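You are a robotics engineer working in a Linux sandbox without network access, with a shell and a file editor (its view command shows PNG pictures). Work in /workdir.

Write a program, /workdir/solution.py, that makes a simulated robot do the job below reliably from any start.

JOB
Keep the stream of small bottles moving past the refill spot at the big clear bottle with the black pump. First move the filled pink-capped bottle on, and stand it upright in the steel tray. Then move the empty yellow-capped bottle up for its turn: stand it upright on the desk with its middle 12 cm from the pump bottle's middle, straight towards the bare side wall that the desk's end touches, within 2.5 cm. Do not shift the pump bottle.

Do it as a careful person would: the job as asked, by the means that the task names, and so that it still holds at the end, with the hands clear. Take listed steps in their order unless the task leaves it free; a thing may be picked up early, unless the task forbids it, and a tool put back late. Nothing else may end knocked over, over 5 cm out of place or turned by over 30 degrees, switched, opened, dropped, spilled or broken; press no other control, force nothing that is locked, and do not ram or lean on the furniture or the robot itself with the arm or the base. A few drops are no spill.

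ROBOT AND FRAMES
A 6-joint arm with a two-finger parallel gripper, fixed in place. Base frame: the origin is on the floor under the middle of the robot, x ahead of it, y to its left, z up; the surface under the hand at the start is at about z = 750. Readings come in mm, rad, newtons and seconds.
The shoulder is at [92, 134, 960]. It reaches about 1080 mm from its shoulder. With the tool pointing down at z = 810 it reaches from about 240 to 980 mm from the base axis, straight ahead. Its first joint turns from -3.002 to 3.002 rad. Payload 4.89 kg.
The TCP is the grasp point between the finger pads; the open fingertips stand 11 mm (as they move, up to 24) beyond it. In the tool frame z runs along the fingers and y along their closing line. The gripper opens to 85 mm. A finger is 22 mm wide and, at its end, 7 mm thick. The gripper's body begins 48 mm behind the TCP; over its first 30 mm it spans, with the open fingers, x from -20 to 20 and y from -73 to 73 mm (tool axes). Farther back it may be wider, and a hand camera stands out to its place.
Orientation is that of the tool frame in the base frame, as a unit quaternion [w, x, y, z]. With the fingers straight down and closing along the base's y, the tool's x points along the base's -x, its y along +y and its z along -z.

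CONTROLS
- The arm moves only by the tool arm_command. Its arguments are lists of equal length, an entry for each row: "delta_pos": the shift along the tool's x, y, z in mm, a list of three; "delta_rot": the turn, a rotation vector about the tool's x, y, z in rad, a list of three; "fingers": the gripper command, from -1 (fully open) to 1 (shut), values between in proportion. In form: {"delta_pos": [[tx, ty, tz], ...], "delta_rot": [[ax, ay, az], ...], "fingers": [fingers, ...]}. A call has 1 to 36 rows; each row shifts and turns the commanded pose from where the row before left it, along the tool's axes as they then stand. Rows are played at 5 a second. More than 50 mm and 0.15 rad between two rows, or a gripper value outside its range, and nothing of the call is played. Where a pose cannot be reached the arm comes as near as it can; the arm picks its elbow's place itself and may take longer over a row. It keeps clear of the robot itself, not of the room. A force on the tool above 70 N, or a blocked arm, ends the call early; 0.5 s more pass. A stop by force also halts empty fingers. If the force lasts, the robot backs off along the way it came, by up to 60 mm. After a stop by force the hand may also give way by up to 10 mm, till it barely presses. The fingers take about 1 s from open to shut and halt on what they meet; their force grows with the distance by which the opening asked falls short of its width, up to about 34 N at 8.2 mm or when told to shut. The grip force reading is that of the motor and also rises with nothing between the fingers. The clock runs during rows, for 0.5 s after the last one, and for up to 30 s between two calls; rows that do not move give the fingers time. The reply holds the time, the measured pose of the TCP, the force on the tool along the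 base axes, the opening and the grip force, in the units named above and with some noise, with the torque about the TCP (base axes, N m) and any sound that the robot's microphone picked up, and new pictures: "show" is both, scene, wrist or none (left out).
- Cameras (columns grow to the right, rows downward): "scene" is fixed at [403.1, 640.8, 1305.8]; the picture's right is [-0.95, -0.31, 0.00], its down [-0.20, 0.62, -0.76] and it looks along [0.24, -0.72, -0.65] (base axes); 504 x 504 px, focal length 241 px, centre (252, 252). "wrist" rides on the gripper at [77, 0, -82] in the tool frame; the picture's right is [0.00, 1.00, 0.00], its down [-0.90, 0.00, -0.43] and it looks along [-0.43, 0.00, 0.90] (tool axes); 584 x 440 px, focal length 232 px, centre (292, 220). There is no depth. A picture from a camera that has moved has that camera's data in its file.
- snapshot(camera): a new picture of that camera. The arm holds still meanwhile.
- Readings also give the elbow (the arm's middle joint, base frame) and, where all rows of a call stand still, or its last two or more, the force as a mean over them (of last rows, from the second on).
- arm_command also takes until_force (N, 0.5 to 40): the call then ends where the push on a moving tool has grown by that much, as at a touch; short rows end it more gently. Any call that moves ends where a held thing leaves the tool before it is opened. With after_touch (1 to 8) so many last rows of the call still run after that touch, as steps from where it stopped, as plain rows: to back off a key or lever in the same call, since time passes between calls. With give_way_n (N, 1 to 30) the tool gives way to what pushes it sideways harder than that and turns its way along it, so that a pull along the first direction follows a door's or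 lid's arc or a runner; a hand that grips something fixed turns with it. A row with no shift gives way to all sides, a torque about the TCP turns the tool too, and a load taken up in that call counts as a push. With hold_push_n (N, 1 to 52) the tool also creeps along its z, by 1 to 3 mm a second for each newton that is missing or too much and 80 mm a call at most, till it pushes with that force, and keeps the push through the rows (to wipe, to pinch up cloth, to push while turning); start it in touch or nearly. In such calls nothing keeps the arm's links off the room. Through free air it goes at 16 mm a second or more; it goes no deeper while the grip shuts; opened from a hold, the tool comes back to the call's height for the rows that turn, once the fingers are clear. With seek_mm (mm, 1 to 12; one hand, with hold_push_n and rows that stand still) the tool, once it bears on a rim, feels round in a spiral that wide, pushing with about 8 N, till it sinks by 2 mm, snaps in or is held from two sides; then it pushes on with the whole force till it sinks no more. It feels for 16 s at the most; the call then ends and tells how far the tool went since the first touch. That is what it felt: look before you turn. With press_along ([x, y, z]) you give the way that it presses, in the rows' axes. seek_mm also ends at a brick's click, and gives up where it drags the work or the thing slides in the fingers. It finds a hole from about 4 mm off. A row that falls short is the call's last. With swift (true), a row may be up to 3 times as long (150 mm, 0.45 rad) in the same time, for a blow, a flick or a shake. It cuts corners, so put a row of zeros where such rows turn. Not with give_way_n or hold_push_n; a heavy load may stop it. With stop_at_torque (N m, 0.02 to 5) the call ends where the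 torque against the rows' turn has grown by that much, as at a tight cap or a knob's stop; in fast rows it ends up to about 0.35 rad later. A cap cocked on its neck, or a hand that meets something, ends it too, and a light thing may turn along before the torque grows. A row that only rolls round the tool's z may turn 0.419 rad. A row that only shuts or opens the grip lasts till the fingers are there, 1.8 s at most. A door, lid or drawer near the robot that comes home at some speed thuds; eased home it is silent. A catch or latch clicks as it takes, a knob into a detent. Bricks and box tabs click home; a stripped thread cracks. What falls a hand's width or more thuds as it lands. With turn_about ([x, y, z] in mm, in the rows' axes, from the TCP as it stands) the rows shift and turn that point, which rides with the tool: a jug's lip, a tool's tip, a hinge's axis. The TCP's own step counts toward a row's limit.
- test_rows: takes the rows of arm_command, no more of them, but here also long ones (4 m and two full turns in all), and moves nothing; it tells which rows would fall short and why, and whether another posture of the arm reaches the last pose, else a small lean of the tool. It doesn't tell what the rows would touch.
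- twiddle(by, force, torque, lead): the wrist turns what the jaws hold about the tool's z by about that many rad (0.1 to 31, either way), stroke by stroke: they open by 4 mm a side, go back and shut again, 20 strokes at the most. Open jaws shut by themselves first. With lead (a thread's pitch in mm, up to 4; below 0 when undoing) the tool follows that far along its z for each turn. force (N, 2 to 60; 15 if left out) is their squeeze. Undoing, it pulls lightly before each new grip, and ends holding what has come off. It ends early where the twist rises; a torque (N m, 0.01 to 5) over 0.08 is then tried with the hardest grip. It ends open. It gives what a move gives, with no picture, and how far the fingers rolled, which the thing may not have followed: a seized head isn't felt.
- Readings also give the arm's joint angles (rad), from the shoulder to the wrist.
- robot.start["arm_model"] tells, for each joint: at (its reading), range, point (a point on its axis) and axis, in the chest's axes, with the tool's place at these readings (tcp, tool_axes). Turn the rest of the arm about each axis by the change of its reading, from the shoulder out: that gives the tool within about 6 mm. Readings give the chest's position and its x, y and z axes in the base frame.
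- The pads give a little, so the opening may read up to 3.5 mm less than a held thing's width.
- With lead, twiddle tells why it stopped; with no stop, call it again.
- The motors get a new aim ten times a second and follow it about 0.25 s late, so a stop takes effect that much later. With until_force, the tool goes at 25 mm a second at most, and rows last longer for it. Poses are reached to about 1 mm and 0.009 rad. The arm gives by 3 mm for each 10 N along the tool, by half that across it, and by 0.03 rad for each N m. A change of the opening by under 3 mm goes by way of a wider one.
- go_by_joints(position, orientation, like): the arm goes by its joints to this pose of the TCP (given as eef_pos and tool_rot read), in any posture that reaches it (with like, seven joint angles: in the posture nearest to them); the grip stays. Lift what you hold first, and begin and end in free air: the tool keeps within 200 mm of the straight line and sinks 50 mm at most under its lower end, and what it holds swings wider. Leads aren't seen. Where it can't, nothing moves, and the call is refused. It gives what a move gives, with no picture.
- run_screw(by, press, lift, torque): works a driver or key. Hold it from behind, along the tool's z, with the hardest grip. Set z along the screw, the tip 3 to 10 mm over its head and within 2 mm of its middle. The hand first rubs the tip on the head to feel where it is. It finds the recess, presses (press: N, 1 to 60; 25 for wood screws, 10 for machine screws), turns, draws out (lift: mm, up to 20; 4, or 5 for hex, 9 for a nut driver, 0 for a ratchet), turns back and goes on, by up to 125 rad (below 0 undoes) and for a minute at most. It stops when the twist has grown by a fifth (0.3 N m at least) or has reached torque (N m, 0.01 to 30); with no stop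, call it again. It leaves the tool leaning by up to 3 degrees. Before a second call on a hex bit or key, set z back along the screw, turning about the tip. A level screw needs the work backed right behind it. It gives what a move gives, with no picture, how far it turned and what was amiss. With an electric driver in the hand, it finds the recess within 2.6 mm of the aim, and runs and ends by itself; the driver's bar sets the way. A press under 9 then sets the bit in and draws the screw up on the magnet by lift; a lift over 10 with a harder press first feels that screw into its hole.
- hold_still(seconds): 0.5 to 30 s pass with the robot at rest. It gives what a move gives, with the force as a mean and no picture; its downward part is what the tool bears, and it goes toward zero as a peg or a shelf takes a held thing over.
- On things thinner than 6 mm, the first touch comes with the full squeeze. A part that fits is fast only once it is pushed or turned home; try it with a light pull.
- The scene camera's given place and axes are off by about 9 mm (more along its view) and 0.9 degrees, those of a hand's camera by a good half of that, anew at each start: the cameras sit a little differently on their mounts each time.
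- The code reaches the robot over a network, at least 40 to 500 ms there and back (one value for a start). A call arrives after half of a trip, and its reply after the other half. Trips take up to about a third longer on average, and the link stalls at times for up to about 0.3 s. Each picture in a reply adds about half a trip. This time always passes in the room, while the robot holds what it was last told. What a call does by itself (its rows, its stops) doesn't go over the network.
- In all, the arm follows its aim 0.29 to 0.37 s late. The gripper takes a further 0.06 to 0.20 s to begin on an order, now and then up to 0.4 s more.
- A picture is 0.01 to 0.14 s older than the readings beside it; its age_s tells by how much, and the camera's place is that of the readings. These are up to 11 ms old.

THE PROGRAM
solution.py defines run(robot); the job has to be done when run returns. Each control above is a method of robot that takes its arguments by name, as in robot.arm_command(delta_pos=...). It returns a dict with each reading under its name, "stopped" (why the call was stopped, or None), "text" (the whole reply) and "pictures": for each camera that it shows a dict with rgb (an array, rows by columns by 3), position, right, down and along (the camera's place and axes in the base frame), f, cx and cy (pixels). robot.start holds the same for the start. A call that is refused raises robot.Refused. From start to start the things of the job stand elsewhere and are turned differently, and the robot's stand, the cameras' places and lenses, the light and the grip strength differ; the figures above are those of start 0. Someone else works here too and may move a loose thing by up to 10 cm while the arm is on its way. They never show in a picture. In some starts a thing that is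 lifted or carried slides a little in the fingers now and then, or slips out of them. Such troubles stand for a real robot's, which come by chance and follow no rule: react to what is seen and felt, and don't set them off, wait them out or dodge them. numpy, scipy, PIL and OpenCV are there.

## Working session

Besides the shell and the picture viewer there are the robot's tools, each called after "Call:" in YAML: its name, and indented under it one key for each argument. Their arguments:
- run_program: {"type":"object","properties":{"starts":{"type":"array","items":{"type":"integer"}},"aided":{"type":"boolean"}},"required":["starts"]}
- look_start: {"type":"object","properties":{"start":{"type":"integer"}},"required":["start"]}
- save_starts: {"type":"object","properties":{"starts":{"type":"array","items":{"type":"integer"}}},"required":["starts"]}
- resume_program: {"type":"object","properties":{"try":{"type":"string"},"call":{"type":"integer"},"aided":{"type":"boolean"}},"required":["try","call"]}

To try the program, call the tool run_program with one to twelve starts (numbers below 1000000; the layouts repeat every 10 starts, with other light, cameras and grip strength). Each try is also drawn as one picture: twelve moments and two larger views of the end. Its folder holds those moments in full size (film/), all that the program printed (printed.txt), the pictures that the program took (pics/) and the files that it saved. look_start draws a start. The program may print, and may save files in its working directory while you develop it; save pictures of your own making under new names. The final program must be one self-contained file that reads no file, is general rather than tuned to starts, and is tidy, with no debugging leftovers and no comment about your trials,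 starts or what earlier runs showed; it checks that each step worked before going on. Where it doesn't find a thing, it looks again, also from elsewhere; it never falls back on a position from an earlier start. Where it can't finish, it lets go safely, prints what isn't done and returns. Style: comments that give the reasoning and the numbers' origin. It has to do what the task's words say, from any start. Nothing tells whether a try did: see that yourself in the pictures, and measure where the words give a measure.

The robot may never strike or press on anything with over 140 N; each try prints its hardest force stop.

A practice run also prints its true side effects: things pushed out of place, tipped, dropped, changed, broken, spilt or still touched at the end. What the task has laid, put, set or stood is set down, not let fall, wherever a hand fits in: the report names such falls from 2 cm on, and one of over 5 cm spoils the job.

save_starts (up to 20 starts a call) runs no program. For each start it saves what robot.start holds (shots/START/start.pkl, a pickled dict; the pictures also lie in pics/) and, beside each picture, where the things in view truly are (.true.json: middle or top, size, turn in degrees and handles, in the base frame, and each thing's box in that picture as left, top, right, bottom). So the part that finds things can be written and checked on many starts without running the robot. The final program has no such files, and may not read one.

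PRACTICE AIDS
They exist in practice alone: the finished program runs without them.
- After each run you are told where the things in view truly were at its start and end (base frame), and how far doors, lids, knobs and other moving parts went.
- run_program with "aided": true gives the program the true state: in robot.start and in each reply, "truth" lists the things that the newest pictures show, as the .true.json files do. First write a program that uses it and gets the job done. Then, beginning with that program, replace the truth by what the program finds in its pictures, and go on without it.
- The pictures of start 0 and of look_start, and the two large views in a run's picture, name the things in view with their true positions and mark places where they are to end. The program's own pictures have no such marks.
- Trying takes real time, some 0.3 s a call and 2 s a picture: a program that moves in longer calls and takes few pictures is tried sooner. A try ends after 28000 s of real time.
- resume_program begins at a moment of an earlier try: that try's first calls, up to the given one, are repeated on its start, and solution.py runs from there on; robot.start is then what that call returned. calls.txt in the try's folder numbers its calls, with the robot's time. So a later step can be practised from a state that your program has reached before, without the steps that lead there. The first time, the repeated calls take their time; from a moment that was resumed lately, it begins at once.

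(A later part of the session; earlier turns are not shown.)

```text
via t 54.4 err [-0.8 -1.2 -3. ] [ 0.1 -0.2  0. ] None [0.1, -0.2, -0.4] 34.0 31.5
over t 56.4 err [0.1 1.4 2.2] [-0.4 -0.1 -0. ] None [-0.4, -0.3, -0.4] 34.0 32.4
None t 60.0 err [ 0.  -0.8  8.8] [0.1 0.  0. ] stopped in row 15: the force on the tool changed by as much as was asked; the commanded pose now lies on the row's line, as far along as the tool got [0.1, 0.0, -0.2] 34.0 31.4
grip 61.3 60.0 0.1
back t 63.0 err [2.5 0.7 0.1] [-0.1  0.4 -0.1] None [-0.7, -0.7, -0.7] 60.0 0.0
back2 t 64.7 err [-0.4 -2.2 -3.4] [ 0.1 -0.3 -0.1] None [0.1, 1.0, 0.7] 84.7 0.1

start 4: the program ran to its end; ended at 73 s after 31 calls; force stops 0; side effects: none; picture: runs/004_start4/film.png
truly, at the start (base frame, mm): pink-capped travel bottle middle [700.0, -93.0, 790.0], turned -90.0 degrees; steel tray top [800.0, 137.0, 753.0], turned -2.0 degrees; tall yellow-capped travel bottle middle [584.0, -384.0, 797.0], turned -13.0 degrees; desk top top [860.0, -20.0, 750.0], turned -90.0 degrees; lens solution bottle middle [858.0, -259.0, 856.0], turned -83.0 degrees; steel tray middle [800.0, 137.0, 759.0], turned 0.0 degrees
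truly, at the end (base frame, mm): pink-capped travel bottle middle [802.0, 139.0, 794.0], turned -90.0 degrees; steel tray top [800.0, 137.0, 753.0], turned -2.0 degrees; tall yellow-capped travel bottle middle [861.0, -379.0, 797.0], turned 21.0 degrees; desk top top [860.0, -20.0, 750.0], turned -90.0 degrees; lens solution bottle middle [858.0, -259.0, 856.0], turned -83.0 degrees; screw pump middle [858.0, -259.0, 865.0], turned -83.0 degrees; yellow flip lid middle [861.0, -380.0, 850.0], turned to -0.0 degrees (shut 0.0, open 150.0); bottle cap middle [861.0, -379.0, 837.0], turned 21.0 degrees
truly, parts that move: pink flip lid turns from 0 (shut) to 150 (open) degrees: -0 at the start, -0 to -0 on the way, -0 at the end; yellow flip lid turns from 0 (shut) to 150 (open) degrees: -0 at the start, -0 to -0 on the way, -0 at the end; pump head slides from 0 (shut) to 13 (open) mm: -0 at the start, -0 to -0 on the way, -0 at the end
4] [ 0.   0.1 -0.2] None [0.3, -0.3, -0.1] 84.9 0.0
s1 t 4.8 err [-2.7 -2.4  3.4] [ 0.1 -0.3  0.5] None [-0.1, -1.4, 0.1] 84.9 0.1
s2 t 7.2 err [ 1.4 -1.2 -3.7] [-0.3  0.3 -0.2] None [-1.4, -0.1, 0.5] 84.9 0.1
n-45 t 9.9 err [1.5 3.8 2. ] [ 0.1 -0.2 -0.3] None [0.0, 0.4, 0.5] 84.9 0.1
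n35 t 13.4 err [-3.3 -1.6  0.2] [ 0.2 -0.1  0.3] None [0.0, -0.6, 0.1] 84.9 0.1
pre t 16.1 err [-0.3 -0.4 -0.1] [ 0.1  0.2 -0.3] None [-0.2, 0.5, 0.2] 72.3 0.0
None t 18.0 err [ 0.9 -0.2  1. ] [-0.2 -0.1  0.3] None [0.3, 0.5, -0.6] 72.3 0.1
at t 19.8 err [-0.4 -0.7 -1.4] [-0.3 -0.1 -0.2] None [0.1, -0.3, 0.3] 72.3 0.0
grip 21.9 27.7 41.8
lift t 23.4 err [-0.1  0.4  2.2] [ 0.1  0.2 -0.2] None [1.7, 0.2, 0.6] 27.1 41.7
via t 25.9 err [-2.1 -0.1  1.4] [ 0.1 -0.   0.3] None [0.7, -0.1, 0.1] 27.1 41.4
over t 28.2 err [-1.2 -1.3 -3.4] [ 0.1 -0.   0.3] None [-1.1, 0.7, -0.9] 27.1 42.1
None t 31.5 err [ 2.   1.9 12.4] [ 0.   0.  -0.3] stopped in row 12: the force on the tool changed by as much as was asked; the commanded pose now lies on the row's line, as far along as the tool got [0.8, 0.2, 0.7] 27.1 41.7
grip 33.2 59.9 0.0
back t 35.2 err [-1.4 -2.1  0.2] [ 0.   0.  -0.3] None [0.6, 0.1, 0.2] 59.9 0.0
back2 t 37.3 err [ 0.2  1.9 -0.1] [ 0.1 -0.2  0.3] None [-0.1, -0.3, -0.2] 85.2 0.1
p0 t 40.3 err [-0.8 -1.9  0.7] [-0.2 -0.   0.2] None [0.5, 0.0, -0.1] 85.2 0.1
p1 t 43.0 err [1.3 2.  0.2] [-0.1 -0.1 -0.2] None [0.1, -0.8, 0.6] 85.2 0.0
n-45 t 46.9 err [-0.1 -0.3 -2.3] [0.2 0.1 0. ] None [-1.1, -0.6, -0.2] 85.2 0.2
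n15 t 49.7 err [-0.   0.3  0.5] [0.1 0.1 0. ] None [0.3, 0.3, 0.8] 85.2 0.1
pre t 52.0 err [ 0.7 -1.7  2.3] [-0.2 -0.1  0.1] None [0.1, -0.3, -0.5] 71.9 0.1
None t 53.9 err [ 0.5  0.3 -0.6] [-0.2 -0.1  0.1] None [0.0, -0.9, 0.0] 71.9 0.0
at t 55.7 err [-0.4  0.5  0.7] [ 0.1  0.3 -0.3] None [0.2, 0.3, -0.2] 71.9 0.1
grip 57.8 34.3 42.4
lift t 59.3 err [-0.8 -0.5 -0.6] [ 0.5 -0.   0.1] None [-0.3, -0.4, 0.5] 34.3 42.0
via t 61.6 err [-0.6  1.5 -0.6] [-0.1 -0.2 -0.1] None [0.8, 0.0, 0.4] 34.3 41.9
over t 63.9 err [-0.4  0.7 -1.1] [-0.4  0.1  0.1] None [0.5, 0.7, 0.0] 34.3 42.3
None t 67.4 err [1.2 0.2 8.6] [-0.  -0.2  0.1] stopped in row 13: the force on the tool changed by as much as was asked; the commanded pose now lies on the row's line, as far along as the tool got [0.7, 1.0, 1.0] 34.3 41.6
grip 69.2 60.1 0.1
back t 71.1 err [-2.2  1.2 -0.3] [ 0.3  0.1 -0. ] None [0.6, 0.1, 0.3] 60.1 0.2
back2 t 73.2 err [ 1.4 -1.4  2. ] [ 0.  -0.  -0.1] None [0.2, -1.2, 0.3] 85.2 0.1

start 5: the program ran to its end; ended at 65 s after 31 calls; force stops 0; side effects: none; picture: runs/004_start5/film.png
truly, at the start (base frame, mm): pink-capped travel bottle middle [814.0, 120.0, 790.0], turned -90.0 degrees; steel tray top [914.0, 350.0, 753.0], turned -2.0 degrees; tall yellow-capped travel bottle middle [743.0, -220.0, 797.0], turned 61.0 degrees; desk top top [910.0, 30.0, 750.0], turned -90.0 degrees; lens solution bottle middle [972.0, -46.0, 856.0], turned -83.0 degrees; yellow flip lid middle [743.0, -220.0, 850.0], turned to -0.0 degrees (shut 0.0, open 150.0); bottle cap middle [743.0, -220.0, 837.0], turned 61.0 degrees
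truly, at the end (base frame, mm): pink-capped travel bottle middle [914.0, 350.0, 794.0], turned -90.0 degrees; steel tray top [914.0, 350.0, 753.0], turned -2.0 degrees; tall yellow-capped travel bottle middle [972.0, -167.0, 797.0], turned 77.0 degrees; desk top top [910.0, 30.0, 750.0], turned -90.0 degrees; lens solution bottle middle [972.0, -46.0, 856.0], turned -83.0 degrees; pump head middle [972.0, -44.0, 998.0], slid to -0.0 (shut 0.0, open 13.0); screw pump middle [972.0, -46.0, 865.0], turned -83.0 degrees; yellow flip lid middle [973.0, -167.0, 850.0], turned to -0.0 degrees (shut 0.0, open 150.0); bottle cap middle [972.0, -167.0, 837.0], turned 77.0 degrees
truly, parts that move: yellow flip lid turns from 0 (shut) to 150 (open) degrees: -0 at the start, -0 to -0 on the way, -0 at the end; pink flip lid turns from 0 (shut) to 150 (open) degrees: -0 at the start, -0 to -0 on the way, -0 at the end; pump head slides from 0 (shut) to 13 (open) mm: -0 at the start, -0 to -0 on the way, -0 at the end; top desk drawer slides from 0 (shut) to 390 (open) mm: 0 at the start, 0 to 0 on the way, 0 at the end
 [-1.3 -0.6  0.5] [ 0.1 -0.1  0.2] None [-0.3, -0.2, -0.3] 85.1 0.0
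s1 t 5.9 err [ 0.7  0.3 -1.3] [ 0.   0.1 -0.4] None [0.2, -0.1, 0.8] 85.1 0.2
s2 t 8.2 err [-0.7 -0.5  2.4] [ 0. -0. -0.] None [0.3, 0.3, -0.1] 85.1 0.1
n-45 t 11.5 err [ 1.7  0.9 -1.3] [-0.   0.2  0. ] None [0.6, -0.7, -0.2] 85.1 0.0
n35 t 14.4 err [-1.9  0.3  0. ] [-0.1 -0.3  0.3] None [0.6, 0.0, 0.8] 85.1 0.1
pre t 16.7 err [-0.7  0.4  0.4] [-0.  -0.  -0.1] None [-0.2, 0.3, 0.7] 72.4 0.0
None t 18.2 err [ 0.7 -0.5  0.2] [ 0. -0.  0.] None [0.9, 0.6, 0.1] 72.4 0.0
at t 19.7 err [-0.3  1.4 -0.4] [0.  0.1 0. ] None [-0.5, -0.1, 0.7] 72.4 0.1
grip 21.4 27.5 22.9
lift t 22.6 err [-0.2 -1.7  0.1] [ 0. -0.  0.] None [0.0, 0.2, 0.7] 27.2 23.1
via t 24.8 err [-0.1  0.9 -1.1] [-0.1  0.3  0. ] None [0.1, -0.2, 0.5] 27.2 23.0
over t 26.7 err [ 1.2 -0.5  2.1] [ 0.2  0.  -0. ] None [-0.1, 0.1, 0.3] 27.2 23.2
None t 29.4 err [ 0.4 -0.8 18.7] [ 0.2  0.2 -0.1] stopped in row 10: the force on the tool changed by as much as was asked; the commanded pose now lies on the row's line, as far along as the tool got [0.1, -0.5, -0.2] 27.2 23.2
grip 30.9 59.6 0.0
back t 32.5 err [-0.5  0.1 -1. ] [-0.1 -0.2 -0.1] None [0.1, 0.2, 0.2] 59.6 0.1
back2 t 34.2 err [ 0.6 -0.6 -1.8] [0.2 0.1 0.2] None [0.4, 0.3, 0.0] 85.1 0.0
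p0 t 36.7 err [-0.8  0.6  3.7] [-0.4 -0.1 -0. ] None [-0.5, 0.2, 0.3] 85.1 0.1
p1 t 39.1 err [ 1.7  0.5 -0.2] [0.3 0.  0. ] None [-0.1, -0.2, 0.8] 85.1 0.0
n-45 t 42.2 err [-2.1 -0.7 -1.3] [-0.   0.1  0.1] None [0.7, 0.5, 0.1] 85.1 0.1
n35 t 45.1 err [0.6 0.5 1. ] [-0.2 -0.1  0. ] None [0.7, -0.3, -0.6] 85.1 0.0
pre t 47.4 err [-0.2  0.6  0.7] [0.2 0.  0.1] None [0.8, -0.3, 0.9] 72.0 0.1
None t 48.9 err [ 0.  -0.9 -0.2] [ 0.  -0.1 -0.4] None [0.6, 0.6, 0.0] 72.0 0.0
at t 50.4 err [-0.7  0.8 -0.8] [-0.1 -0.2  0.1] None [0.2, -0.6, -0.2] 72.0 0.0
grip 52.0 34.0 23.2
lift t 53.2 err [ 0.4 -1.2 -0.6] [0.  0.2 0.1] None [-0.1, 0.4, 0.1] 34.0 22.6
via t 54.9 err [0.5 1.2 0.8] [ 0.  -0.3 -0.1] None [-0.8, 0.0, 0.2] 34.0 23.0
over t 56.8 err [-0.3  0.3 -1.1] [ 0.1 -0.1 -0.1] None [0.5, 0.8, 0.2] 34.0 22.6
None t 60.1 err [-0.4 -0.9  7.5] [-0.2  0.2 -0.1] stopped in row 13: the force on the tool changed by as much as was asked; the commanded pose now lies on the row's line, as far along as the tool got [0.1, -0.7, 0.3] 34.0 22.5
grip 61.4 60.3 0.1
back t 63.0 err [ 0.3  1.6 -1. ] [-0.1  0.   0.2] None [0.1, -0.2, -0.9] 60.3 0.0
back2 t 64.7 err [ 0.6 -2.2  2.4] [ 0.1 -0.   0.3] None [0.5, 0.7, 0.2] 85.2 0.0

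start 6: the program ran to its end; ended at 66 s after 31 calls; force stops 0; side effects: none; picture: runs/004_start6/film.png
truly, at the start (base frame, mm): pink-capped travel bottle middle [750.0, 87.0, 790.0], turned -90.0 degrees; steel tray top [850.0, 317.0, 753.0], turned -2.0 degrees; tall yellow-capped travel bottle middle [699.0, -253.0, 797.0], turned 162.0 degrees; desk top top [910.0, -70.0, 750.0], turned -90.0 degrees; lens solution bottle middle [908.0, -79.0, 856.0], turned -83.0 degrees; pink flip lid middle [750.0, 87.0, 837.0], turned to -0.0 degrees (shut 0.0, open 150.0); bottle cap middle [750.0, 87.0, 824.0], turned -90.0 degrees; screw pump middle [908.0, -79.0, 865.0], turned -83.0 degrees; yellow flip lid middle [699.0, -253.0, 850.0], turned to -0.0 degrees (shut 0.0, open 150.0); bottle cap middle [699.0, -253.0, 837.0], turned 162.0 degrees; steel tray middle [850.0, 317.0, 759.0], turned 0.0 degrees
truly, at the end (base frame, mm): pink-capped travel bottle middle [851.0, 317.0, 794.0], turned -86.0 degrees; steel tray top [850.0, 317.0, 753.0], turned -2.0 degrees; tall yellow-capped travel bottle middle [910.0, -198.0, 797.0], turned -178.0 degrees; desk top top [910.0, -70.0, 750.0], turned -90.0 degrees; lens solution bottle middle [908.0, -79.0, 856.0], turned -83.0 degrees; screw pump middle [908.0, -79.0, 865.0], turned -83.0 degrees; yellow flip lid middle [910.0, -198.0, 850.0], turned to -0.0 degrees (shut 0.0, open 150.0); bottle cap middle [910.0, -198.0, 837.0], turned -178.0 degrees
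truly, parts that move: pink flip lid turns from 0 (shut) to 150 (open) degrees: -0 at the start, -0 to -0 on the way, -0 at the end; yellow flip lid turns from 0 (shut) to 150 (open) degrees: -0 at the start, -0 to -0 on the way, -0 at the end; pump head slides from 0 (shut) to 13 (open) mm: -0 at the start, -0 to -0 on the way, -0 at the end; top desk drawer slides from 0 (shut) to 390 (open) mm: 0 at the start, 0 to 0 on the way, 0 at the end; middle desk drawer slides from 0 (shut) to 390 (open) mm: 0 at the start, 0 to 0 on the way, 0 at the end
  -0.2  0.2] None [-0.2, 0.1, -0.3] 85.2 0.1
s1 t 4.3 err [ 0.4 -2.8  1.2] [ 0. -0.  0.] None [-0.1, 0.5, -0.5] 85.2 0.0
s2 t 6.5 err [-2.2  2.6 -2.9] [-0.   0.1  0.1] None [0.5, -0.8, 1.0] 85.2 0.0
n-45 t 9.5 err [-1.1 -1.9 -1.3] [-0.   0.2 -0.1] None [-0.4, -0.5, 0.6] 85.2 0.1
n35 t 12.5 err [2.1 0.3 0. ] [-0.1  0.1 -0.2] None [0.7, 0.4, -0.2] 85.2 0.0
pre t 14.9 err [ 0.1  0.5 -0. ] [ 0.1 -0.3 -0.1] None [-0.5, 0.3, 0.1] 72.6 0.1
None t 16.5 err [ 0.7  0.7 -0.9] [ 0.1 -0.1  0.1] None [-1.0, -0.3, 0.1] 72.6 0.1
at t 18.0 err [-0.4 -0.9  0. ] [0.1 0.1 0.1] None [-0.6, -0.1, -0.4] 72.6 0.0
grip 19.8 28.0 41.3
lift t 21.1 err [-0.1 -0.2  0.6] [ 0.2  0.1 -0. ] None [0.1, -0.8, -0.2] 28.0 42.1
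via t 23.3 err [-0.7  1.8  0.8] [-0.5  0.1  0.1] None [-0.4, -0.2, 0.0] 28.0 42.3
over t 25.3 err [-1.1 -1.2 -1.7] [-0.1 -0.1  0. ] None [0.3, -0.6, -0.7] 28.0 41.7
None t 28.6 err [0.5 0.2 9.1] [ 0.3  0.2 -0.1] stopped in row 13: the force on the tool changed by as much as was asked; the commanded pose now lies on the row's line, as far along as the tool got [-0.3, 0.3, -0.3] 28.0 41.3
grip 30.1 59.4 0.1
back t 31.8 err [ 0.5  1.2 -0.3] [ 0.1 -0.3  0. ] None [-0.7, -0.4, 0.0] 59.4 0.2
back2 t 33.6 err [-0.3 -0.4  1.3] [-0.1  0.1  0.1] None [-0.7, -0.3, -0.7] 85.4 0.1
p0 t 36.2 err [-0.5 -0.1  0.2] [-0.2  0.2 -0. ] None [-0.2, 0.4, -0.1] 85.4 0.0
p1 t 38.6 err [-0.4  0.1 -1.1] [ 0.2  0.1 -0.3] None [0.8, -0.3, -0.4] 85.4 0.0
n-45 t 41.8 err [ 1.5  1.3 -0.5] [-0.1  0.  -0.1] None [-0.2, 0.0, 0.0] 85.4 0.1
n35 t 44.8 err [ 0.6 -1.5  1. ] [-0.1 -0.2  0.1] None [0.3, -0.6, -0.2] 85.4 0.1
pre t 47.2 err [-2.1 -0.2 -0. ] [ 0.2 -0.   0.1] None [1.0, 0.3, 0.1] 72.7 0.1
None t 49.0 err [ 1.4  0.7 -0.1] [0.2 0.1 0.2] None [-0.3, 0.0, -1.2] 72.7 0.0
at t 50.5 err [-1.1  0.  -0.6] [-0.2 -0.1 -0.3] None [0.1, -0.5, -0.3] 72.7 0.0
grip 52.3 34.6 42.1
lift t 53.6 err [ 0.3 -0.5 -0.4] [-0.2  0.2  0.1] None [-0.2, -0.9, -2.2] 34.6 42.0
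via t 55.4 err [1.  0.7 1. ] [0.1 0.  0.1] None [0.1, 0.5, 0.1] 34.6 42.4
over t 57.4 err [-2.2 -1.  -0.6] [0.1 0.  0.1] None [0.6, -0.1, -0.4] 34.6 41.9
None t 60.8 err [1.4 0.4 7.3] [-0.  -0.1  0.1] stopped in row 14: the force on the tool changed by as much as was asked; the commanded pose now lies on the row's line, as far along as the tool got [-0.7, 0.4, 1.3] 34.6 41.4
grip 62.4 59.4 0.1
back t 64.1 err [ 0.8 -1.8  0.4] [ 0.1 -0.1  0.1] None [-1.2, -0.6, -0.5] 59.4 0.0
back2 t 65.9 err [0.3 3.3 0.3] [-0.1  0.3  0.1] None [-0.8, -0.2, -0.6] 85.2 0.1

start 8: the program ran to its end; ended at 68 s after 31 calls; force stops 0; side effects: none; picture: runs/004_start8/film.png
truly, at the start (base frame, mm): pink-capped travel bottle middle [700.0, 80.0, 790.0], turned -90.0 degrees; steel tray top [800.0, 310.0, 753.0], turned -2.0 degrees; tall yellow-capped travel bottle middle [663.0, -371.0, 797.0], turned 3.0 degrees; desk top top [860.0, 30.0, 750.0], turned -90.0 degrees; lens solution bottle middle [858.0, -86.0, 856.0], turned -83.0 degrees; yellow flip lid middle [663.0, -371.0, 850.0], turned to -0.0 degrees (shut 0.0, open 150.0); bottle cap middle [663.0, -371.0, 837.0], turned 3.0 degrees
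truly, at the end (base frame, mm): pink-capped travel bottle middle [800.0, 310.0, 794.0], turned -88.0 degrees; steel tray top [800.0, 310.0, 753.0], turned -2.0 degrees; tall yellow-capped travel bottle middle [858.0, -206.0, 797.0], turned 42.0 degrees; desk top top [860.0, 30.0, 750.0], turned -90.0 degrees; lens solution bottle middle [858.0, -86.0, 856.0], turned -83.0 degrees; pump head middle [858.0, -84.0, 998.0], slid to -0.0 (shut 0.0, open 13.0); screw pump middle [858.0, -86.0, 865.0], turned -83.0 degrees; yellow flip lid middle [858.0, -206.0, 850.0], turned to -0.0 degrees (shut 0.0, open 150.0); bottle cap middle [858.0, -206.0, 837.0], turned 42.0 degrees
truly, parts that move: yellow flip lid turns from 0 (shut) to 150 (open) degrees: -0 at the start, -0 to -0 on the way, -0 at the end; pink flip lid turns from 0 (shut) to 150 (open) degrees: -0 at the start, -0 to -0 on the way, -0 at the end; pump head slides from 0 (shut) to 13 (open) mm: -0 at the start, -0 to -0 on the way, -0 at the end; top desk drawer slides from 0 (shut) to 390 (open) mm: 0 at the start, 0 to 0 on the way, 0 at the end
0.3] None [-0.3, 0.0, -1.5] 85.1 0.1
s1 t 6.0 err [ 1.4 -1.7  0.2] [-0.1 -0.1 -0. ] None [0.3, -0.1, -0.1] 85.1 0.2
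s2 t 8.3 err [-0.  -0.3  0. ] [0.2 0.2 0.3] None [-0.1, 0.7, 0.7] 85.1 0.0
n-45 t 11.3 err [ 1.3 -0.2 -1.6] [-0.3 -0.1 -0.1] None [0.6, 0.4, -0.7] 85.1 0.0
n35 t 14.4 err [-0.4  0.8  0.9] [ 0.1 -0.1  0.2] None [-0.3, -0.2, -0.2] 85.1 0.0
pre t 16.8 err [ 0.6 -0.2  0.1] [ 0.1 -0.  -0.1] None [-0.6, 0.4, -0.4] 72.4 0.2
None t 18.4 err [-0.6  0.3  0. ] [ 0.2  0.1 -0.1] None [0.4, -0.2, -0.4] 72.4 0.1
at t 20.0 err [-0.4 -0.5 -0.1] [-0.4  0.  -0.1] None [-0.3, 0.1, 0.7] 72.4 0.0
grip 21.9 27.7 23.5
lift t 23.2 err [-0.3  0.7  0. ] [0.1 0.2 0.3] None [0.1, 0.2, -0.3] 27.7 23.8
via t 25.5 err [ 0.6 -0.3 -0.9] [ 0.1 -0.5 -0.1] None [-0.3, 0.2, -0.6] 27.7 24.3
over t 27.5 err [ 0.6  0.2 -0.6] [-0.2  0.3 -0.1] None [-0.1, 0.8, -0.3] 27.7 23.5
None t 31.0 err [ 0.1 -0.4  9.2] [-0.2  0.1 -0.1] stopped in row 14: the force on the tool changed by as much as was asked; the commanded pose now lies on the row's line, as far along as the tool got [0.1, -0.2, 0.9] 27.7 23.9
grip 32.6 59.4 0.1
back t 34.4 err [-0.6 -0.2 -0.5] [-0.1 -0.1  0.4] None [-0.6, -1.1, 0.6] 59.4 0.0
back2 t 36.2 err [-0.7  0.1 -0.6] [ 0.3  0.1 -0.2] None [0.5, 0.0, -0.2] 85.1 0.1
p0 t 38.8 err [ 0.7 -1.6  0.6] [-0.2 -0.1 -0.1] None [0.0, -0.7, 0.5] 85.1 0.1
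p1 t 41.3 err [ 0.5  0.8 -0.3] [ 0.1 -0.2 -0.1] None [0.1, 0.2, -0.6] 85.1 0.0
n-45 t 44.9 err [-0.1  0.8 -0.6] [-0.   0.3  0.1] None [0.3, 0.6, -0.9] 85.1 0.0
n15 t 47.5 err [ 0.  -0.2  0.2] [-0.2  0.1 -0. ] None [-0.9, 0.4, 0.1] 85.1 0.1
pre t 49.5 err [ 0.2 -0.2 -0.3] [ 0.2 -0.2  0.1] None [-0.4, -0.2, 1.5] 72.6 0.1
None t 51.2 err [ 0.3 -0.   0.1] [ 0.2 -0.2  0.1] None [0.4, -0.2, 0.3] 72.6 0.1
at t 52.7 err [-0.6  0.  -0.4] [0.1 0.3 0. ] None [-0.2, -0.8, 1.4] 72.6 0.1
grip 54.4 34.7 24.0
lift t 55.8 err [ 0.   0.2 -0.2] [-0.4  0.1  0.1] None [-0.1, 0.0, 0.1] 34.7 23.0
via t 58.0 err [ 0.8 -0.8  1.9] [ 0.3 -0.1 -0. ] None [0.2, -1.4, 0.3] 34.7 23.7
over t 60.0 err [-0.5  0.3 -0.5] [-0.1 -0.2 -0. ] None [0.2, 0.2, -0.7] 34.7 24.1
None t 63.4 err [0.5 0.2 7.6] [-0.2  0.2 -0.1] stopped in row 14: the force on the tool changed by as much as was asked; the commanded pose now lies on the row's line, as far along as the tool got [0.2, -0.7, 0.8] 34.1 23.8
grip 64.8 60.4 0.0
back t 66.6 err [ 0.1 -0.2 -0.8] [ 0.1  0.3 -0.1] None [-0.7, 0.9, 0.2] 60.4 0.1
back2 t 68.4 err [ 0.  -0.6 -0.8] [ 0.1 -0.3  0.1] None [0.2, -0.1, -0.5] 84.9 0.1

start 9: the program ran to its end; ended at 66 s after 31 calls; force stops 0; side effects: none; picture: runs/004_start9/film.png
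truly, at the start (base frame, mm): pink-capped travel bottle middle [832.0, 20.0, 790.0], turned -90.0 degrees; steel tray top [932.0, 250.0, 753.0], turned -2.0 degrees; tall yellow-capped travel bottle middle [778.0, -419.0, 797.0], turned -121.0 degrees; desk top top [960.0, -70.0, 750.0], turned -90.0 degrees; lens solution bottle middle [990.0, -146.0, 856.0], turned -83.0 degrees; pink flip lid middle [832.0, 20.0, 837.0], turned to -0.0 degrees (shut 0.0, open 150.0); bottle cap middle [832.0, 20.0, 824.0], turned -90.0 degrees
truly, at the end (base frame, mm): pink-capped travel bottle middle [933.0, 250.0, 794.0], turned -86.0 degrees; steel tray top [932.0, 250.0, 753.0], turned -2.0 degrees; tall yellow-capped travel bottle middle [992.0, -267.0, 797.0], turned -93.0 degrees; desk top top [960.0, -70.0, 750.0], turned -90.0 degrees; lens solution bottle middle [990.0, -146.0, 856.0], turned -83.0 degrees; pump head middle [990.0, -144.0, 998.0], slid to -0.0 (shut 0.0, open 13.0); screw pump middle [990.0, -146.0, 865.0], turned -83.0 degrees; yellow flip lid middle [991.0, -267.0, 850.0], turned to -0.0 degrees (shut 0.0, open 150.0); bottle cap middle [992.0, -267.0, 837.0], turned -93.0 degrees
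truly, parts that move: pink flip lid turns from 0 (shut) to 150 (open) degrees: -0 at the start, -0 to -0 on the way, -0 at the end; yellow flip lid turns from 0 (shut) to 150 (open) degrees: -0 at the start, -0 to -0 on the way, -0 at the end; pump head slides from 0 (shut) to 13 (open) mm: -0 at the start, -0 to -0 on the way, -0 at the end; top desk drawer slides from 0 (shut) to 390 (open) mm: 0 at the start, 0 to 0 on the way, 0 at the end
 [0.2 0.  0.1] None [0.6, 0.3, 0.2] 85.1 0.1
s1 t 4.4 err [-0.3 -0.8  0.4] [-0.2 -0.1 -0.2] None [0.2, -0.5, -0.8] 85.1 0.1
s2 t 6.6 err [ 1.4  1.3 -1.3] [0.1 0.1 0.1] None [-0.2, 0.3, -0.1] 85.1 0.0
n-45 t 9.6 err [-1.2 -1.5  1. ] [-0.3  0.1 -0.1] None [-0.7, -0.2, -0.1] 85.1 0.0
n35 t 12.7 err [ 0.1  0.8 -0.9] [ 0.1 -0.2 -0. ] None [0.1, 1.2, 0.0] 85.1 0.1
pre t 15.0 err [ 0.  -0.2  0.2] [ 0. -0.  0.] None [-0.2, 0.4, 0.6] 72.4 0.0
None t 16.6 err [ 0.9 -1.6  1.4] [-0.   0.1  0.1] None [0.2, 0.1, -0.7] 72.4 0.0
at t 18.2 err [-0.4  1.5 -0.7] [-0.   0.1  0.1] None [0.4, -0.4, -0.3] 72.4 0.0
grip 20.2 27.3 37.7
lift t 21.6 err [-0.5  1.5 -0.4] [-0.   0.1  0.1] None [-0.9, 0.4, -0.4] 27.3 38.1
via t 23.8 err [-0.2 -1.1 -0.1] [ 0.3 -0.3 -0.5] None [-0.3, 0.3, 0.2] 27.3 38.2
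over t 25.8 err [-0.1  1.2 -1.2] [-0.2  0.1 -0. ] None [0.8, -0.5, -0.6] 27.3 37.5
None t 29.0 err [ 1.3 -0.1  8.4] [-0.1  0.1  0. ] stopped in row 13: the force on the tool changed by as much as was asked; the commanded pose now lies on the row's line, as far along as the tool got [0.6, -1.2, 0.7] 27.3 38.0
grip 30.6 59.2 0.1
back t 32.3 err [ 0.5 -0.7 -0.8] [ 0.2  0.2 -0. ] None [-0.4, 0.3, 0.4] 59.2 0.2
back2 t 34.1 err [-0.7  0.2  2. ] [-0.1 -0.2  0.1] None [0.1, -0.6, -0.1] 85.1 0.2
p0 t 36.8 err [-1.5  0.7 -1.1] [0.1 0.1 0. ] None [0.8, -0.6, 0.3] 85.1 0.0
p1 t 39.2 err [ 1.8 -1.1 -0.1] [0.1 0.  0.2] None [-0.5, 0.6, 0.9] 85.1 0.2
n-45 t 42.6 err [-1.4  0.2  0.3] [-0.2 -0.1  0.1] None [0.4, 0.1, -0.1] 85.1 0.1
n15 t 45.2 err [ 0.8  0.1 -1.1] [-0.1  0.3 -0.2] None [0.7, 0.3, -0.9] 85.1 0.1
pre t 47.3 err [-0.7 -0.9 -1. ] [ 0.1 -0.1  0.1] None [0.1, -0.4, 1.0] 72.5 0.0
None t 48.9 err [2.6 1.5 0.1] [ 0.1 -0.1  0.1] None [0.2, 0.5, -1.2] 72.5 0.0
at t 50.5 err [-1.  -1.4  0.4] [ 0.2 -0.1 -0.3] None [-0.9, 0.4, -0.3] 72.5 0.0
grip 52.3 35.0 38.2
lift t 53.6 err [-0.4  0.5  1.3] [-0.2  0.4  0.1] None [-0.6, 0.7, -0.8] 35.0 37.6
via t 55.8 err [ 0.   1.  -0.6] [ 0.1 -0.2 -0.1] None [0.1, 0.1, 0.7] 35.0 37.4
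over t 57.8 err [ 0.   0.3 -0.5] [-0.  -0.2  0.1] None [-0.1, 0.3, 0.0] 35.0 37.8
None t 61.2 err [ 1.  -0.7  9. ] [-0.  -0.2  0.1] stopped in row 14: the force on the tool changed by as much as was asked; the commanded pose now lies on the row's line, as far along as the tool got [0.4, 0.0, 1.6] 35.0 38.3
grip 62.5 59.0 0.1
back t 64.3 err [-0.6  0.6 -1.1] [ 0.3  0.2 -0. ] None [0.3, -0.1, -0.4] 59.0 0.1
back2 t 66.2 err [-0.3 -2.1 -1.4] [ 0.  -0.3 -0.1] None [0.0, 0.6, 0.2] 85.2 0.0

start 10: the program ran to its end; ended at 77 s after 31 calls; force stops 0; side effects: none; picture: runs/004_start10/film.png
truly, at the start (base frame, mm): pink-capped travel bottle middle [700.0, -111.0, 790.0], turned -90.0 degrees; steel tray top [800.0, 119.0, 753.0], turned -2.0 degrees; tall yellow-capped travel bottle middle [600.0, -497.0, 797.0], turned -79.0 degrees; desk top top [860.0, -20.0, 750.0], turned -90.0 degrees; lens solution bottle middle [858.0, -277.0, 856.0], turned -83.0 degrees; pink flip lid middle [700.0, -111.0, 837.0], turned to -0.0 degrees (shut 0.0, open 150.0); bottle cap middle [700.0, -111.0, 824.0], turned -90.0 degrees; yellow flip lid middle [600.0, -497.0, 850.0], turned to -0.0 degrees (shut 0.0, open 150.0); bottle cap middle [600.0, -497.0, 837.0], turned -79.0 degrees; screw pump middle [858.0, -277.0, 865.0], turned -83.0 degrees
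truly, at the end (base frame, mm): pink-capped travel bottle middle [802.0, 118.0, 794.0], turned -85.0 degrees; steel tray top [800.0, 119.0, 753.0], turned -2.0 degrees; tall yellow-capped travel bottle middle [857.0, -397.0, 797.0], turned -5.0 degrees; desk top top [860.0, -20.0, 750.0], turned -90.0 degrees; lens solution bottle middle [858.0, -277.0, 856.0], turned -83.0 degrees; screw pump middle [858.0, -277.0, 865.0], turned -83.0 degrees; yellow flip lid middle [857.0, -397.0, 850.0], turned to -0.0 degrees (shut 0.0, open 150.0); bottle cap middle [857.0, -397.0, 837.0], turned -5.0 degrees
truly, parts that move: pink flip lid turns from 0 (shut) to 150 (open) degrees: -0 at the start, -0 to -0 on the way, -0 at the end; yellow flip lid turns from 0 (shut) to 150 (open) degrees: -0 at the start, -0 to -0 on the way, -0 at the end; pump head slides from 0 (shut) to 13 (open) mm: -0 at the start, -0 to -0 on the way, -0 at the end
   0.1 -0.1] None [-0.4, -0.2, 0.4] 85.2 0.0
s1 t 6.0 err [ 0.  -1.8  1.4] [-0.1 -0.2  0.2] None [-0.8, 0.4, 0.2] 85.2 0.2
s2 t 8.4 err [-0.2  1.5 -1.1] [ 0.2  0.2 -0.2] None [0.0, -0.1, 0.0] 85.2 0.1
n-45 t 11.2 err [ 1.  -0.6 -0.6] [-0.2  0.1  0.3] None [0.7, 0.4, 0.9] 85.2 0.0
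n35 t 14.6 err [-0.1  0.   0.2] [-0.2 -0.3 -0. ] None [-0.2, -0.3, 0.0] 85.2 0.1
pre t 17.2 err [-0.3 -0.2  1.3] [ 0.1 -0.  -0.1] None [0.3, -0.4, 0.2] 72.4 0.1
None t 19.1 err [ 0.3  0.1 -0.4] [ 0.1 -0.  -0.1] None [0.1, 0.0, -0.1] 72.4 0.0
at t 20.9 err [-0.9 -0.4  0.1] [-0.   0.2  0. ] None [-1.1, -0.2, 0.1] 72.4 0.1
grip 23.1 27.8 32.3
lift t 24.6 err [ 0.7  1.  -0.6] [-0.   0.2  0. ] None [-0.2, -1.3, -0.6] 27.8 32.5
via t 27.2 err [-1.4  0.3  0.7] [-0.1 -0.2  0. ] None [-1.0, 0.9, -0.6] 27.8 31.8
over t 29.6 err [-0.8  0.9 -0.6] [-0.  -0.3  0. ] None [-0.2, 0.3, 0.0] 27.8 32.0
None t 33.1 err [ 1.5 -1.3  9.1] [ 0.3  0.1 -0.1] stopped in row 13: the force on the tool changed by as much as was asked; the commanded pose now lies on the row's line, as far along as the tool got [0.1, 0.9, 1.3] 27.8 31.7
grip 34.9 59.6 0.0
back t 36.9 err [-0.6 -0.4 -0.2] [-0.1  0.1 -0.1] None [0.5, 0.6, -0.5] 59.6 0.1
back2 t 39.0 err [-0.8 -0.1 -0.5] [ 0.1 -0.  -0.1] None [-0.6, -0.2, -0.6] 85.3 0.0
p0 t 42.0 err [1.9 1.1 1.2] [-0.  -0.2  0.4] None [-0.7, 0.9, 0.3] 85.3 0.1
p1 t 44.7 err [ 0.1  0.1 -0.9] [ 0.2 -0.1 -0.1] None [-0.2, -0.3, -0.5] 85.3 0.1
n-45 t 49.4 err [-0.7  0.2  0.8] [ 0.2  0.4 -0.1] None [0.0, 0.2, -1.1] 85.3 0.0
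n15 t 52.5 err [ 0.5 -0.9  0.9] [-0.3  0.   0.2] None [0.6, 0.4, 0.0] 85.3 0.2
pre t 54.8 err [ 0.3  0.2 -0.7] [ 0.1 -0.2 -0.1] None [-0.1, 0.2, -0.2] 72.3 0.1
None t 56.8 err [0.7 0.1 0.2] [ 0.1 -0.1 -0.1] None [0.6, 0.3, -0.8] 72.3 0.1
at t 58.5 err [-1.5 -0.3  0. ] [-0.1  0.1 -0.1] None [0.5, 0.2, -1.1] 72.3 0.1
grip 60.6 34.7 31.4
lift t 62.2 err [0.1 0.  0.1] [ 0.2 -0.2 -0. ] None [1.1, 0.1, -1.0] 34.7 31.7
via t 65.5 err [ 0.2  0.5 -0.6] [-0.2  0.1  0.2] None [0.6, 0.0, -0.4] 34.7 31.9
over t 67.8 err [0.1 0.4 0.5] [0.1 0.2 0. ] None [0.5, 0.7, -0.6] 34.7 32.1
None t 71.4 err [-1.7  0.2  8.1] [-0.  -0.2  0.1] stopped in row 13: the force on the tool changed by as much as was asked; the commanded pose now lies on the row's line, as far along as the tool got [0.7, -0.3, 1.3] 34.7 31.8
grip 73.0 59.2 0.1
back t 74.9 err [ 0.3  0.5 -0. ] [ 0.1 -0.1  0. ] None [0.4, -0.1, 0.0] 59.7 0.0
back2 t 77.0 err [ 0.2 -0.2  0.3] [ 0.1  0.1 -0.2] None [0.2, 1.2, 0.4] 85.1 0.1

start 17: the program ran to its end; ended at 81 s after 31 calls; force stops 0; side effects: none; picture: runs/004_start17/film.png
truly, at the start (base frame, mm): pink-capped travel bottle middle [800.0, -104.0, 790.0], turned -90.0 degrees; steel tray top [900.0, 126.0, 753.0], turned -2.0 degrees; tall yellow-capped travel bottle middle [696.0, -291.0, 797.0], turned 42.0 degrees; desk top top [960.0, -20.0, 750.0], turned -90.0 degrees; lens solution bottle middle [958.0, -270.0, 856.0], turned -83.0 degrees
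truly, at the end (base frame, mm): pink-capped travel bottle middle [900.0, 124.0, 794.0], turned -86.0 degrees; steel tray top [900.0, 126.0, 753.0], turned -2.0 degrees; tall yellow-capped travel bottle middle [958.0, -392.0, 797.0], turned 65.0 degrees; desk top top [960.0, -20.0, 750.0], turned -90.0 degrees; lens solution bottle middle [958.0, -270.0, 856.0], turned -83.0 degrees; screw pump middle [958.0, -270.0, 865.0], turned -83.0 degrees; yellow flip lid middle [958.0, -392.0, 850.0], turned to -0.0 degrees (shut 0.0, open 150.0); bottle cap middle [958.0, -392.0, 837.0], turned 65.0 degrees
truly, parts that move: yellow flip lid turns from 0 (shut) to 150 (open) degrees: -0 at the start, -0 to -0 on the way, -0 at the end; pink flip lid turns from 0 (shut) to 150 (open) degrees: -0 at the start, -0 to -0 on the way, -0 at the end; pump head slides from 0 (shut) to 13 (open) mm: -0 at the start, -0 to -0 on the way, -0 at the end
[ 0.  -0.1  0. ] None [0.1, -0.4, -0.3] 85.2 0.0
s1 t 7.0 err [3.5 1.7 0.4] [-0.1 -0.2 -0.1] None [0.1, 0.8, -0.1] 85.2 0.1
s2 t 9.6 err [-2.7 -2.6 -1.3] [-0.1  0.2  0.3] None [0.6, -0.5, 0.7] 85.2 0.0
n-45 t 12.9 err [0.2 1.4 1.4] [ 0.   0.1 -0.2] None [-0.4, 0.6, 0.0] 85.2 0.0
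n35 t 16.2 err [ 0.4  1.1 -1.9] [-0.2 -0.1  0.2] None [0.3, 0.0, -1.4] 85.2 0.0
pre t 19.1 err [ 1.9 -0.6  0.5] [0.3 0.1 0.1] None [-0.5, 0.3, 0.5] 72.6 0.1
None t 21.1 err [-1.7  1.4  0.2] [-0.1 -0.1 -0.4] None [0.4, -0.8, 0.4] 72.6 0.0
at t 23.0 err [-0.3 -0.9 -1.1] [-0.1 -0.1 -0. ] None [-0.1, 0.5, -0.4] 72.6 0.1
grip 25.2 27.6 34.2
lift t 26.8 err [ 1.  -2.7  0. ] [-0.  -0.1  0.1] None [0.0, 0.4, 0.3] 27.6 34.1
via t 29.5 err [-1.8  2.   0.1] [ 0.2  0.3 -0.1] None [-0.8, -0.9, -0.7] 27.6 33.8
over t 31.9 err [ 2.9  2.5 -0.1] [-0.1  0.1  0. ] None [0.2, 0.3, -0.5] 27.6 33.8
None t 35.8 err [-0.9 -2.1  8. ] [-0.   0.  -0.1] stopped in row 14: the force on the tool changed by as much as was asked; the commanded pose now lies on the row's line, as far along as the tool got [1.1, 0.5, 1.0] 27.6 33.9
grip 37.7 59.2 0.1
back t 39.8 err [0.6 0.6 1.9] [-0.2 -0.  -0. ] None [0.1, 0.1, 0.8] 59.2 0.0
back2 t 42.0 err [-0.6  0.  -1. ] [ 0.3 -0.2 -0.1] None [0.2, 0.2, -0.1] 85.0 0.0
p0 t 45.0 err [ 3.2  3.  -3.5] [-0.  0. -0.] None [0.2, 0.3, 0.4] 85.0 0.1
p1 t 47.9 err [-1.4 -1.7  3.9] [-0.1  0.1  0.3] None [0.8, -0.1, -1.0] 85.0 0.0
n-45 t 51.5 err [-2.1 -0.5 -0.3] [-0.2 -0.1 -0.1] None [1.3, 0.0, -0.1] 85.0 0.1
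n35 t 55.0 err [ 2.5 -0.  -0.6] [ 0.2 -0.1  0.1] None [0.0, -0.2, 0.4] 85.0 0.1
pre t 57.9 err [-0.4  0.5 -1.6] [ 0.3  0.2 -0.2] None [0.0, 0.7, -0.4] 72.6 0.0
None t 59.7 err [-0.4 -0.5  2.8] [-0.1 -0.1 -0.3] None [0.9, 0.0, -0.2] 72.6 0.1
at t 61.6 err [ 1.   1.5 -1.6] [-0.1 -0.   0.3] None [0.0, -0.4, -0.1] 72.6 0.2
grip 63.8 34.9 34.1
lift t 65.5 err [ 0.   1.1 -0.1] [ 0.2 -0.  -0.1] None [-0.4, -0.8, -1.0] 34.9 33.5
via t 68.1 err [ 1.3 -0.5 -0.7] [-0.1 -0.2 -0. ] None [-0.2, -0.3, -0.1] 34.9 34.0
over t 70.5 err [-2.3  1.2  0.9] [0.1 0.1 0.3] None [0.7, 0.4, -0.7] 34.9 33.6
None t 74.4 err [ 0.5 -2.2  6.4] [ 0.1  0.  -0.3] stopped in row 14: the force on the tool changed by as much as was asked; the commanded pose now lies on the row's line, as far along as the tool got [-0.1, 0.7, 1.3] 34.5 33.9
grip 76.3 59.5 0.0
back t 78.3 err [-0.   2.2  1.6] [-0.  -0.1  0.1] None [0.1, -0.8, 0.4] 59.5 0.1
back2 t 80.5 err [ 1.7 -2.7  0.5] [-0.1 -0.   0.1] None [0.3, 0.2, -0.5] 84.9 0.0

start 11: the program ran to its end; ended at 77 s after 31 calls; force stops 0; side effects: none; picture: runs/004_start11/film.png
truly, at the start (base frame, mm): pink-capped travel bottle middle [728.0, 70.0, 790.0], turned -90.0 degrees; steel tray top [828.0, 300.0, 753.0], turned -2.0 degrees; tall yellow-capped travel bottle middle [697.0, -203.0, 797.0], turned 21.0 degrees; desk top top [960.0, -20.0, 750.0], turned -90.0 degrees; lens solution bottle middle [886.0, -96.0, 856.0], turned -83.0 degrees; yellow flip lid middle [697.0, -203.0, 850.0], turned to -0.0 degrees (shut 0.0, open 150.0); bottle cap middle [697.0, -203.0, 837.0], turned 21.0 degrees; bottle cap middle [728.0, 70.0, 824.0], turned -90.0 degrees; screw pump middle [886.0, -96.0, 865.0], turned -83.0 degrees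; pump head middle [886.0, -94.0, 998.0], slid to -0.0 (shut 0.0, open 13.0)
truly, at the end (base frame, mm): pink-capped travel bottle middle [828.0, 300.0, 794.0], turned -86.0 degrees; steel tray top [828.0, 300.0, 753.0], turned -2.0 degrees; tall yellow-capped travel bottle middle [888.0, -216.0, 797.0], turned 37.0 degrees; desk top top [960.0, -20.0, 750.0], turned -90.0 degrees; lens solution bottle middle [886.0, -96.0, 856.0], turned -83.0 degrees; pump head middle [886.0, -94.0, 998.0], slid to -0.0 (shut 0.0, open 13.0); screw pump middle [886.0, -96.0, 865.0], turned -83.0 degrees; yellow flip lid middle [888.0, -217.0, 850.0], turned to -0.0 degrees (shut 0.0, open 150.0); bottle cap middle [888.0, -216.0, 837.0], turned 37.0 degrees
truly, parts that move: yellow flip lid turns from 0 (shut) to 150 (open) degrees: -0 at the start, -0 to -0 on the way, -0 at the end; pump head slides from 0 (shut) to 13 (open) mm: -0 at the start, -0 to -0 on the way, -0 at the end; pink flip lid turns from 0 (shut) to 150 (open) degrees: -0 at the start, -0 to -0 on the way, -0 at the end; top desk drawer slides from 0 (shut) to 390 (open) mm: 0 at the start, 0 to 0 on the way, 0 at the end
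 0.5 -2.  -0.1] [ 0.2 -0.1 -0. ] None [0.2, -0.3, -0.5] 85.4 0.0
s1 t 6.0 err [0.9 3.5 1.3] [0.  0.1 0. ] None [-0.3, 0.6, 0.2] 85.4 0.0
s2 t 8.4 err [-0.9 -3.9  1.9] [-0.   0.1  0.1] None [0.3, -0.9, -0.9] 85.4 0.1
n-45 t 12.0 err [-0.1 -0.2 -3.6] [ 0.  -0.  -0.1] None [0.4, -0.7, 0.1] 85.4 0.2
n35 t 15.5 err [1.  0.7 2.4] [-0.1 -0.3 -0.2] None [0.2, -1.1, 0.1] 85.4 0.0
pre t 18.2 err [ 0.1  0.8 -0. ] [-0.2  0.3  0.3] None [0.0, -0.1, -0.5] 72.4 0.1
None t 20.1 err [-0.6 -0.4 -0.3] [-0.  -0.  -0.1] None [-0.1, -0.8, -0.5] 72.4 0.1
at t 22.0 err [-0.5  2.6  0. ] [ 0.2  0.1 -0.2] None [0.4, 0.6, -0.3] 72.4 0.1
grip 24.3 27.4 31.3
lift t 25.9 err [-0.7 -1.5  0.4] [-0.1 -0.   0.3] None [0.1, 0.1, -0.6] 27.4 30.6
via t 28.4 err [ 1.4 -0.5 -2.4] [-0.  -0.3 -0.4] None [0.1, 0.6, 0.7] 27.4 31.1
over t 30.7 err [ 0.   0.3 -0.4] [-0.2 -0.   0.2] None [-0.4, -0.1, -0.6] 27.4 30.7
None t 34.5 err [0.  0.2 9.1] [ 0.2  0.1 -0.1] stopped in row 14: the force on the tool changed by as much as was asked; the commanded pose now lies on the row's line, as far along as the tool got [0.9, 0.8, 1.1] 27.4 30.9
grip 36.2 59.8 0.1
back t 38.2 err [-0.5 -0.   0.8] [ 0.2  0.1 -0.1] None [-0.3, -0.1, -0.6] 59.8 0.1
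back2 t 40.3 err [ 1.1 -0.1 -1.2] [-0.3 -0.2  0. ] None [-0.2, -0.4, -0.9] 85.3 0.3
p0 t 43.2 err [-0.9  3.  -0.1] [0.  0.3 0.1] None [0.8, -0.9, -1.1] 85.3 0.0
p1 t 45.9 err [ 0.6 -3.1 -0.1] [ 0.  -0.1  0. ] None [0.0, -0.3, -0.1] 85.3 0.0
n-45 t 49.4 err [ 1.5 -0.7 -1.3] [0.  0.2 0.2] None [0.1, 0.2, 0.2] 85.3 0.1
n35 t 52.7 err [0.9 0.9 1.3] [-0.1 -0.1 -0.2] None [0.1, 0.6, 0.2] 85.3 0.1
pre t 55.3 err [-1.2  0.6 -1.7] [0.  0.2 0.1] None [-0.3, -0.4, -0.3] 72.6 0.0
None t 57.2 err [ 2.6 -0.1  1.5] [-0.1 -0.3 -0.3] None [0.5, 0.3, -0.6] 72.6 0.1
at t 59.3 err [-1.5 -0.4 -1.6] [0.1 0.2 0.2] None [-0.4, 0.7, -0.1] 72.6 0.0
grip 61.4 34.3 30.6
lift t 62.9 err [ 0.4 -0.1 -1.2] [-0.3 -0.1  0.1] None [0.0, 0.8, -0.2] 34.3 31.3
via t 64.8 err [-1.1 -0.2  2.1] [0.1 0.  0. ] None [0.3, -0.1, 0.4] 34.3 31.1
over t 67.1 err [-0.5  0.9 -1.1] [0.1 0.  0. ] None [-0.2, 0.4, 0.0] 34.3 30.8
None t 70.8 err [ 0.  -0.9  6.4] [0.1 0.  0. ] stopped in row 13: the force on the tool changed by as much as was asked; the commanded pose now lies on the row's line, as far along as the tool got [0.2, 0.9, 0.7] 34.3 30.8
grip 72.5 59.2 0.0
back t 74.5 err [ 0.1 -0.2 -1.1] [-0.3  0.2  0. ] None [0.4, 0.2, -0.9] 59.2 0.1
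back2 t 76.6 err [1.6 0.6 2.6] [ 0.  -0.3 -0.1] None [0.3, -0.1, 0.8] 85.2 0.0

start 12: the program ran to its end; ended at 75 s after 31 calls; force stops 0; side effects: none; picture: runs/004_start12/film.png
truly, at the start (base frame, mm): pink-capped travel bottle middle [750.0, 188.0, 790.0], turned -90.0 degrees; steel tray top [850.0, 418.0, 753.0], turned -2.0 degrees; tall yellow-capped travel bottle middle [688.0, -88.0, 797.0], turned 161.0 degrees; desk top top [910.0, 30.0, 750.0], turned -90.0 degrees; lens solution bottle middle [908.0, 22.0, 856.0], turned -83.0 degrees
truly, at the end (base frame, mm): pink-capped travel bottle middle [846.0, 418.0, 794.0], turned -90.0 degrees; steel tray top [850.0, 418.0, 753.0], turned -2.0 degrees; tall yellow-capped travel bottle middle [908.0, -98.0, 797.0], turned 168.0 degrees; desk top top [910.0, 30.0, 750.0], turned -90.0 degrees; lens solution bottle middle [908.0, 22.0, 856.0], turned -83.0 degrees; screw pump middle [908.0, 22.0, 865.0], turned -83.0 degrees; yellow flip lid middle [908.0, -97.0, 850.0], turned to -0.0 degrees (shut 0.0, open 150.0); bottle cap middle [908.0, -98.0, 837.0], turned 168.0 degrees
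truly, parts that move: pink flip lid turns from 0 (shut) to 150 (open) degrees: -0 at the start, -0 to -0 on the way, -0 at the end; yellow flip lid turns from 0 (shut) to 150 (open) degrees: -0 at the start, -0 to -0 on the way, -0 at the end; pump head slides from 0 (shut) to 13 (open) mm: -0 at the start, -0 to -0 on the way, -0 at the end; top desk drawer slides from 0 (shut) to 390 (open) mm: 0 at the start, 0 to 0 on the way, 0 at the end; middle desk drawer slides from 0 (shut) to 390 (open) mm: 0 at the start, 0 to 0 on the way, 0 at the end
-0.1] None [-0.2, -0.9, 0.3] 85.0 0.1
s1 t 6.3 err [ 1.1 -1.2 -2.5] [-0.  -0.1  0.4] None [0.1, 1.0, -1.0] 85.0 0.1
s2 t 8.7 err [-1.5  1.1  1. ] [-0.2  0.1 -0.2] None [0.2, 0.0, -0.5] 85.0 0.0
n-45 t 12.5 err [-1.8  0.7  0.3] [-0.  -0.   0.1] None [0.4, 0.4, -0.6] 85.0 0.0
n35 t 15.8 err [ 1.9 -0.6  0.5] [-0.1  0.  -0.3] None [0.1, 0.6, 0.6] 85.0 0.1
pre t 18.5 err [-0.9  0.7  0.3] [ 0.1 -0.   0.2] None [0.0, 0.1, -0.3] 72.4 0.1
None t 20.4 err [ 1.2 -0.5  0.7] [ 0.1 -0.   0.2] None [0.5, 0.1, -0.1] 72.4 0.2
at t 22.1 err [-0.5 -1.2 -0.1] [ 0.   0.1 -0.3] None [-0.4, -1.0, 1.2] 72.4 0.1
grip 24.1 27.7 24.5
lift t 25.7 err [-0.5  1.5 -1.4] [0.1 0.2 0.2] None [-0.3, -0.3, 0.2] 27.7 25.0
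via t 28.1 err [ 2.  -0.9  0.9] [-0.2 -0.1 -0. ] None [-0.3, -0.5, 0.2] 27.7 24.9
over t 30.4 err [-0.4  0.7 -1. ] [-0.2 -0.1 -0. ] None [0.3, -0.1, 0.4] 27.1 24.7
None t 33.9 err [-1.9  0.1 10.6] [ 0.2  0.  -0. ] stopped in row 12: the force on the tool changed by as much as was asked; the commanded pose now lies on the row's line, as far along as the tool got [0.2, 0.3, 1.1] 27.1 24.7
grip 35.6 59.8 0.1
back t 37.5 err [ 1.5 -0.3 -0.2] [-0.   0.2  0.1] None [0.4, 0.7, -0.4] 59.8 0.0
back2 t 39.5 err [-1.3 -0.6 -1.9] [-0.1 -0.3  0.1] None [-0.8, 1.4, -0.4] 85.2 0.0
p0 t 42.4 err [-3.   0.2 -0.7] [-0.   0.2  0.1] None [0.7, -1.2, 0.5] 85.2 0.1
p1 t 45.1 err [2.2 1.3 1.7] [ 0.  -0.2  0. ] None [-0.3, 0.2, -0.2] 85.2 0.1
n-45 t 48.4 err [-0.8  0.9  1.1] [-0.2  0.3  0. ] None [0.4, 0.1, 0.1] 85.2 0.0
n35 t 51.6 err [ 0.4 -0.4 -0.4] [ 0.2 -0.1  0.1] None [0.7, -0.1, 0.6] 85.2 0.1
pre t 54.3 err [ 0.6 -0.   0.8] [-0.   0.  -0.3] None [-0.4, 0.0, 0.2] 72.2 0.0
None t 56.1 err [-0.9  0.1 -1.1] [ 0.3 -0.1  0.2] None [-0.2, 0.5, 0.2] 72.2 0.1
at t 57.9 err [ 0.5 -0.1 -0.3] [-0.2  0.2 -0.1] None [-0.2, 0.4, -0.1] 72.2 0.1
grip 59.9 34.2 24.7
lift t 61.4 err [-0.3  0.5 -0.4] [ 0.1 -0.1 -0.1] None [-0.4, -0.4, -1.0] 34.2 24.5
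via t 63.5 err [ 0.5  0.2 -0.4] [-0.   0.3  0.1] None [0.4, 0.1, 0.2] 34.2 24.7
over t 65.8 err [-0.3 -0.9  0. ] [-0.  -0.1  0.1] None [-0.1, -1.1, -1.2] 34.2 25.2
None t 69.6 err [0.4 0.5 8. ] [-0.  -0.1  0.1] stopped in row 14: the force on the tool changed by as much as was asked; the commanded pose now lies on the row's line, as far along as the tool got [-0.6, -0.2, 0.7] 34.2 25.0
grip 71.1 60.0 0.0
back t 73.0 err [-0.6  0.9  0.5] [-0.  -0.1  0.1] None [-0.6, 0.0, 0.1] 60.0 0.2
back2 t 75.1 err [ 0.7  0.3 -0.1] [-0.1 -0.  -0.3] None [0.5, 0.5, -0.5] 84.7 0.2
```

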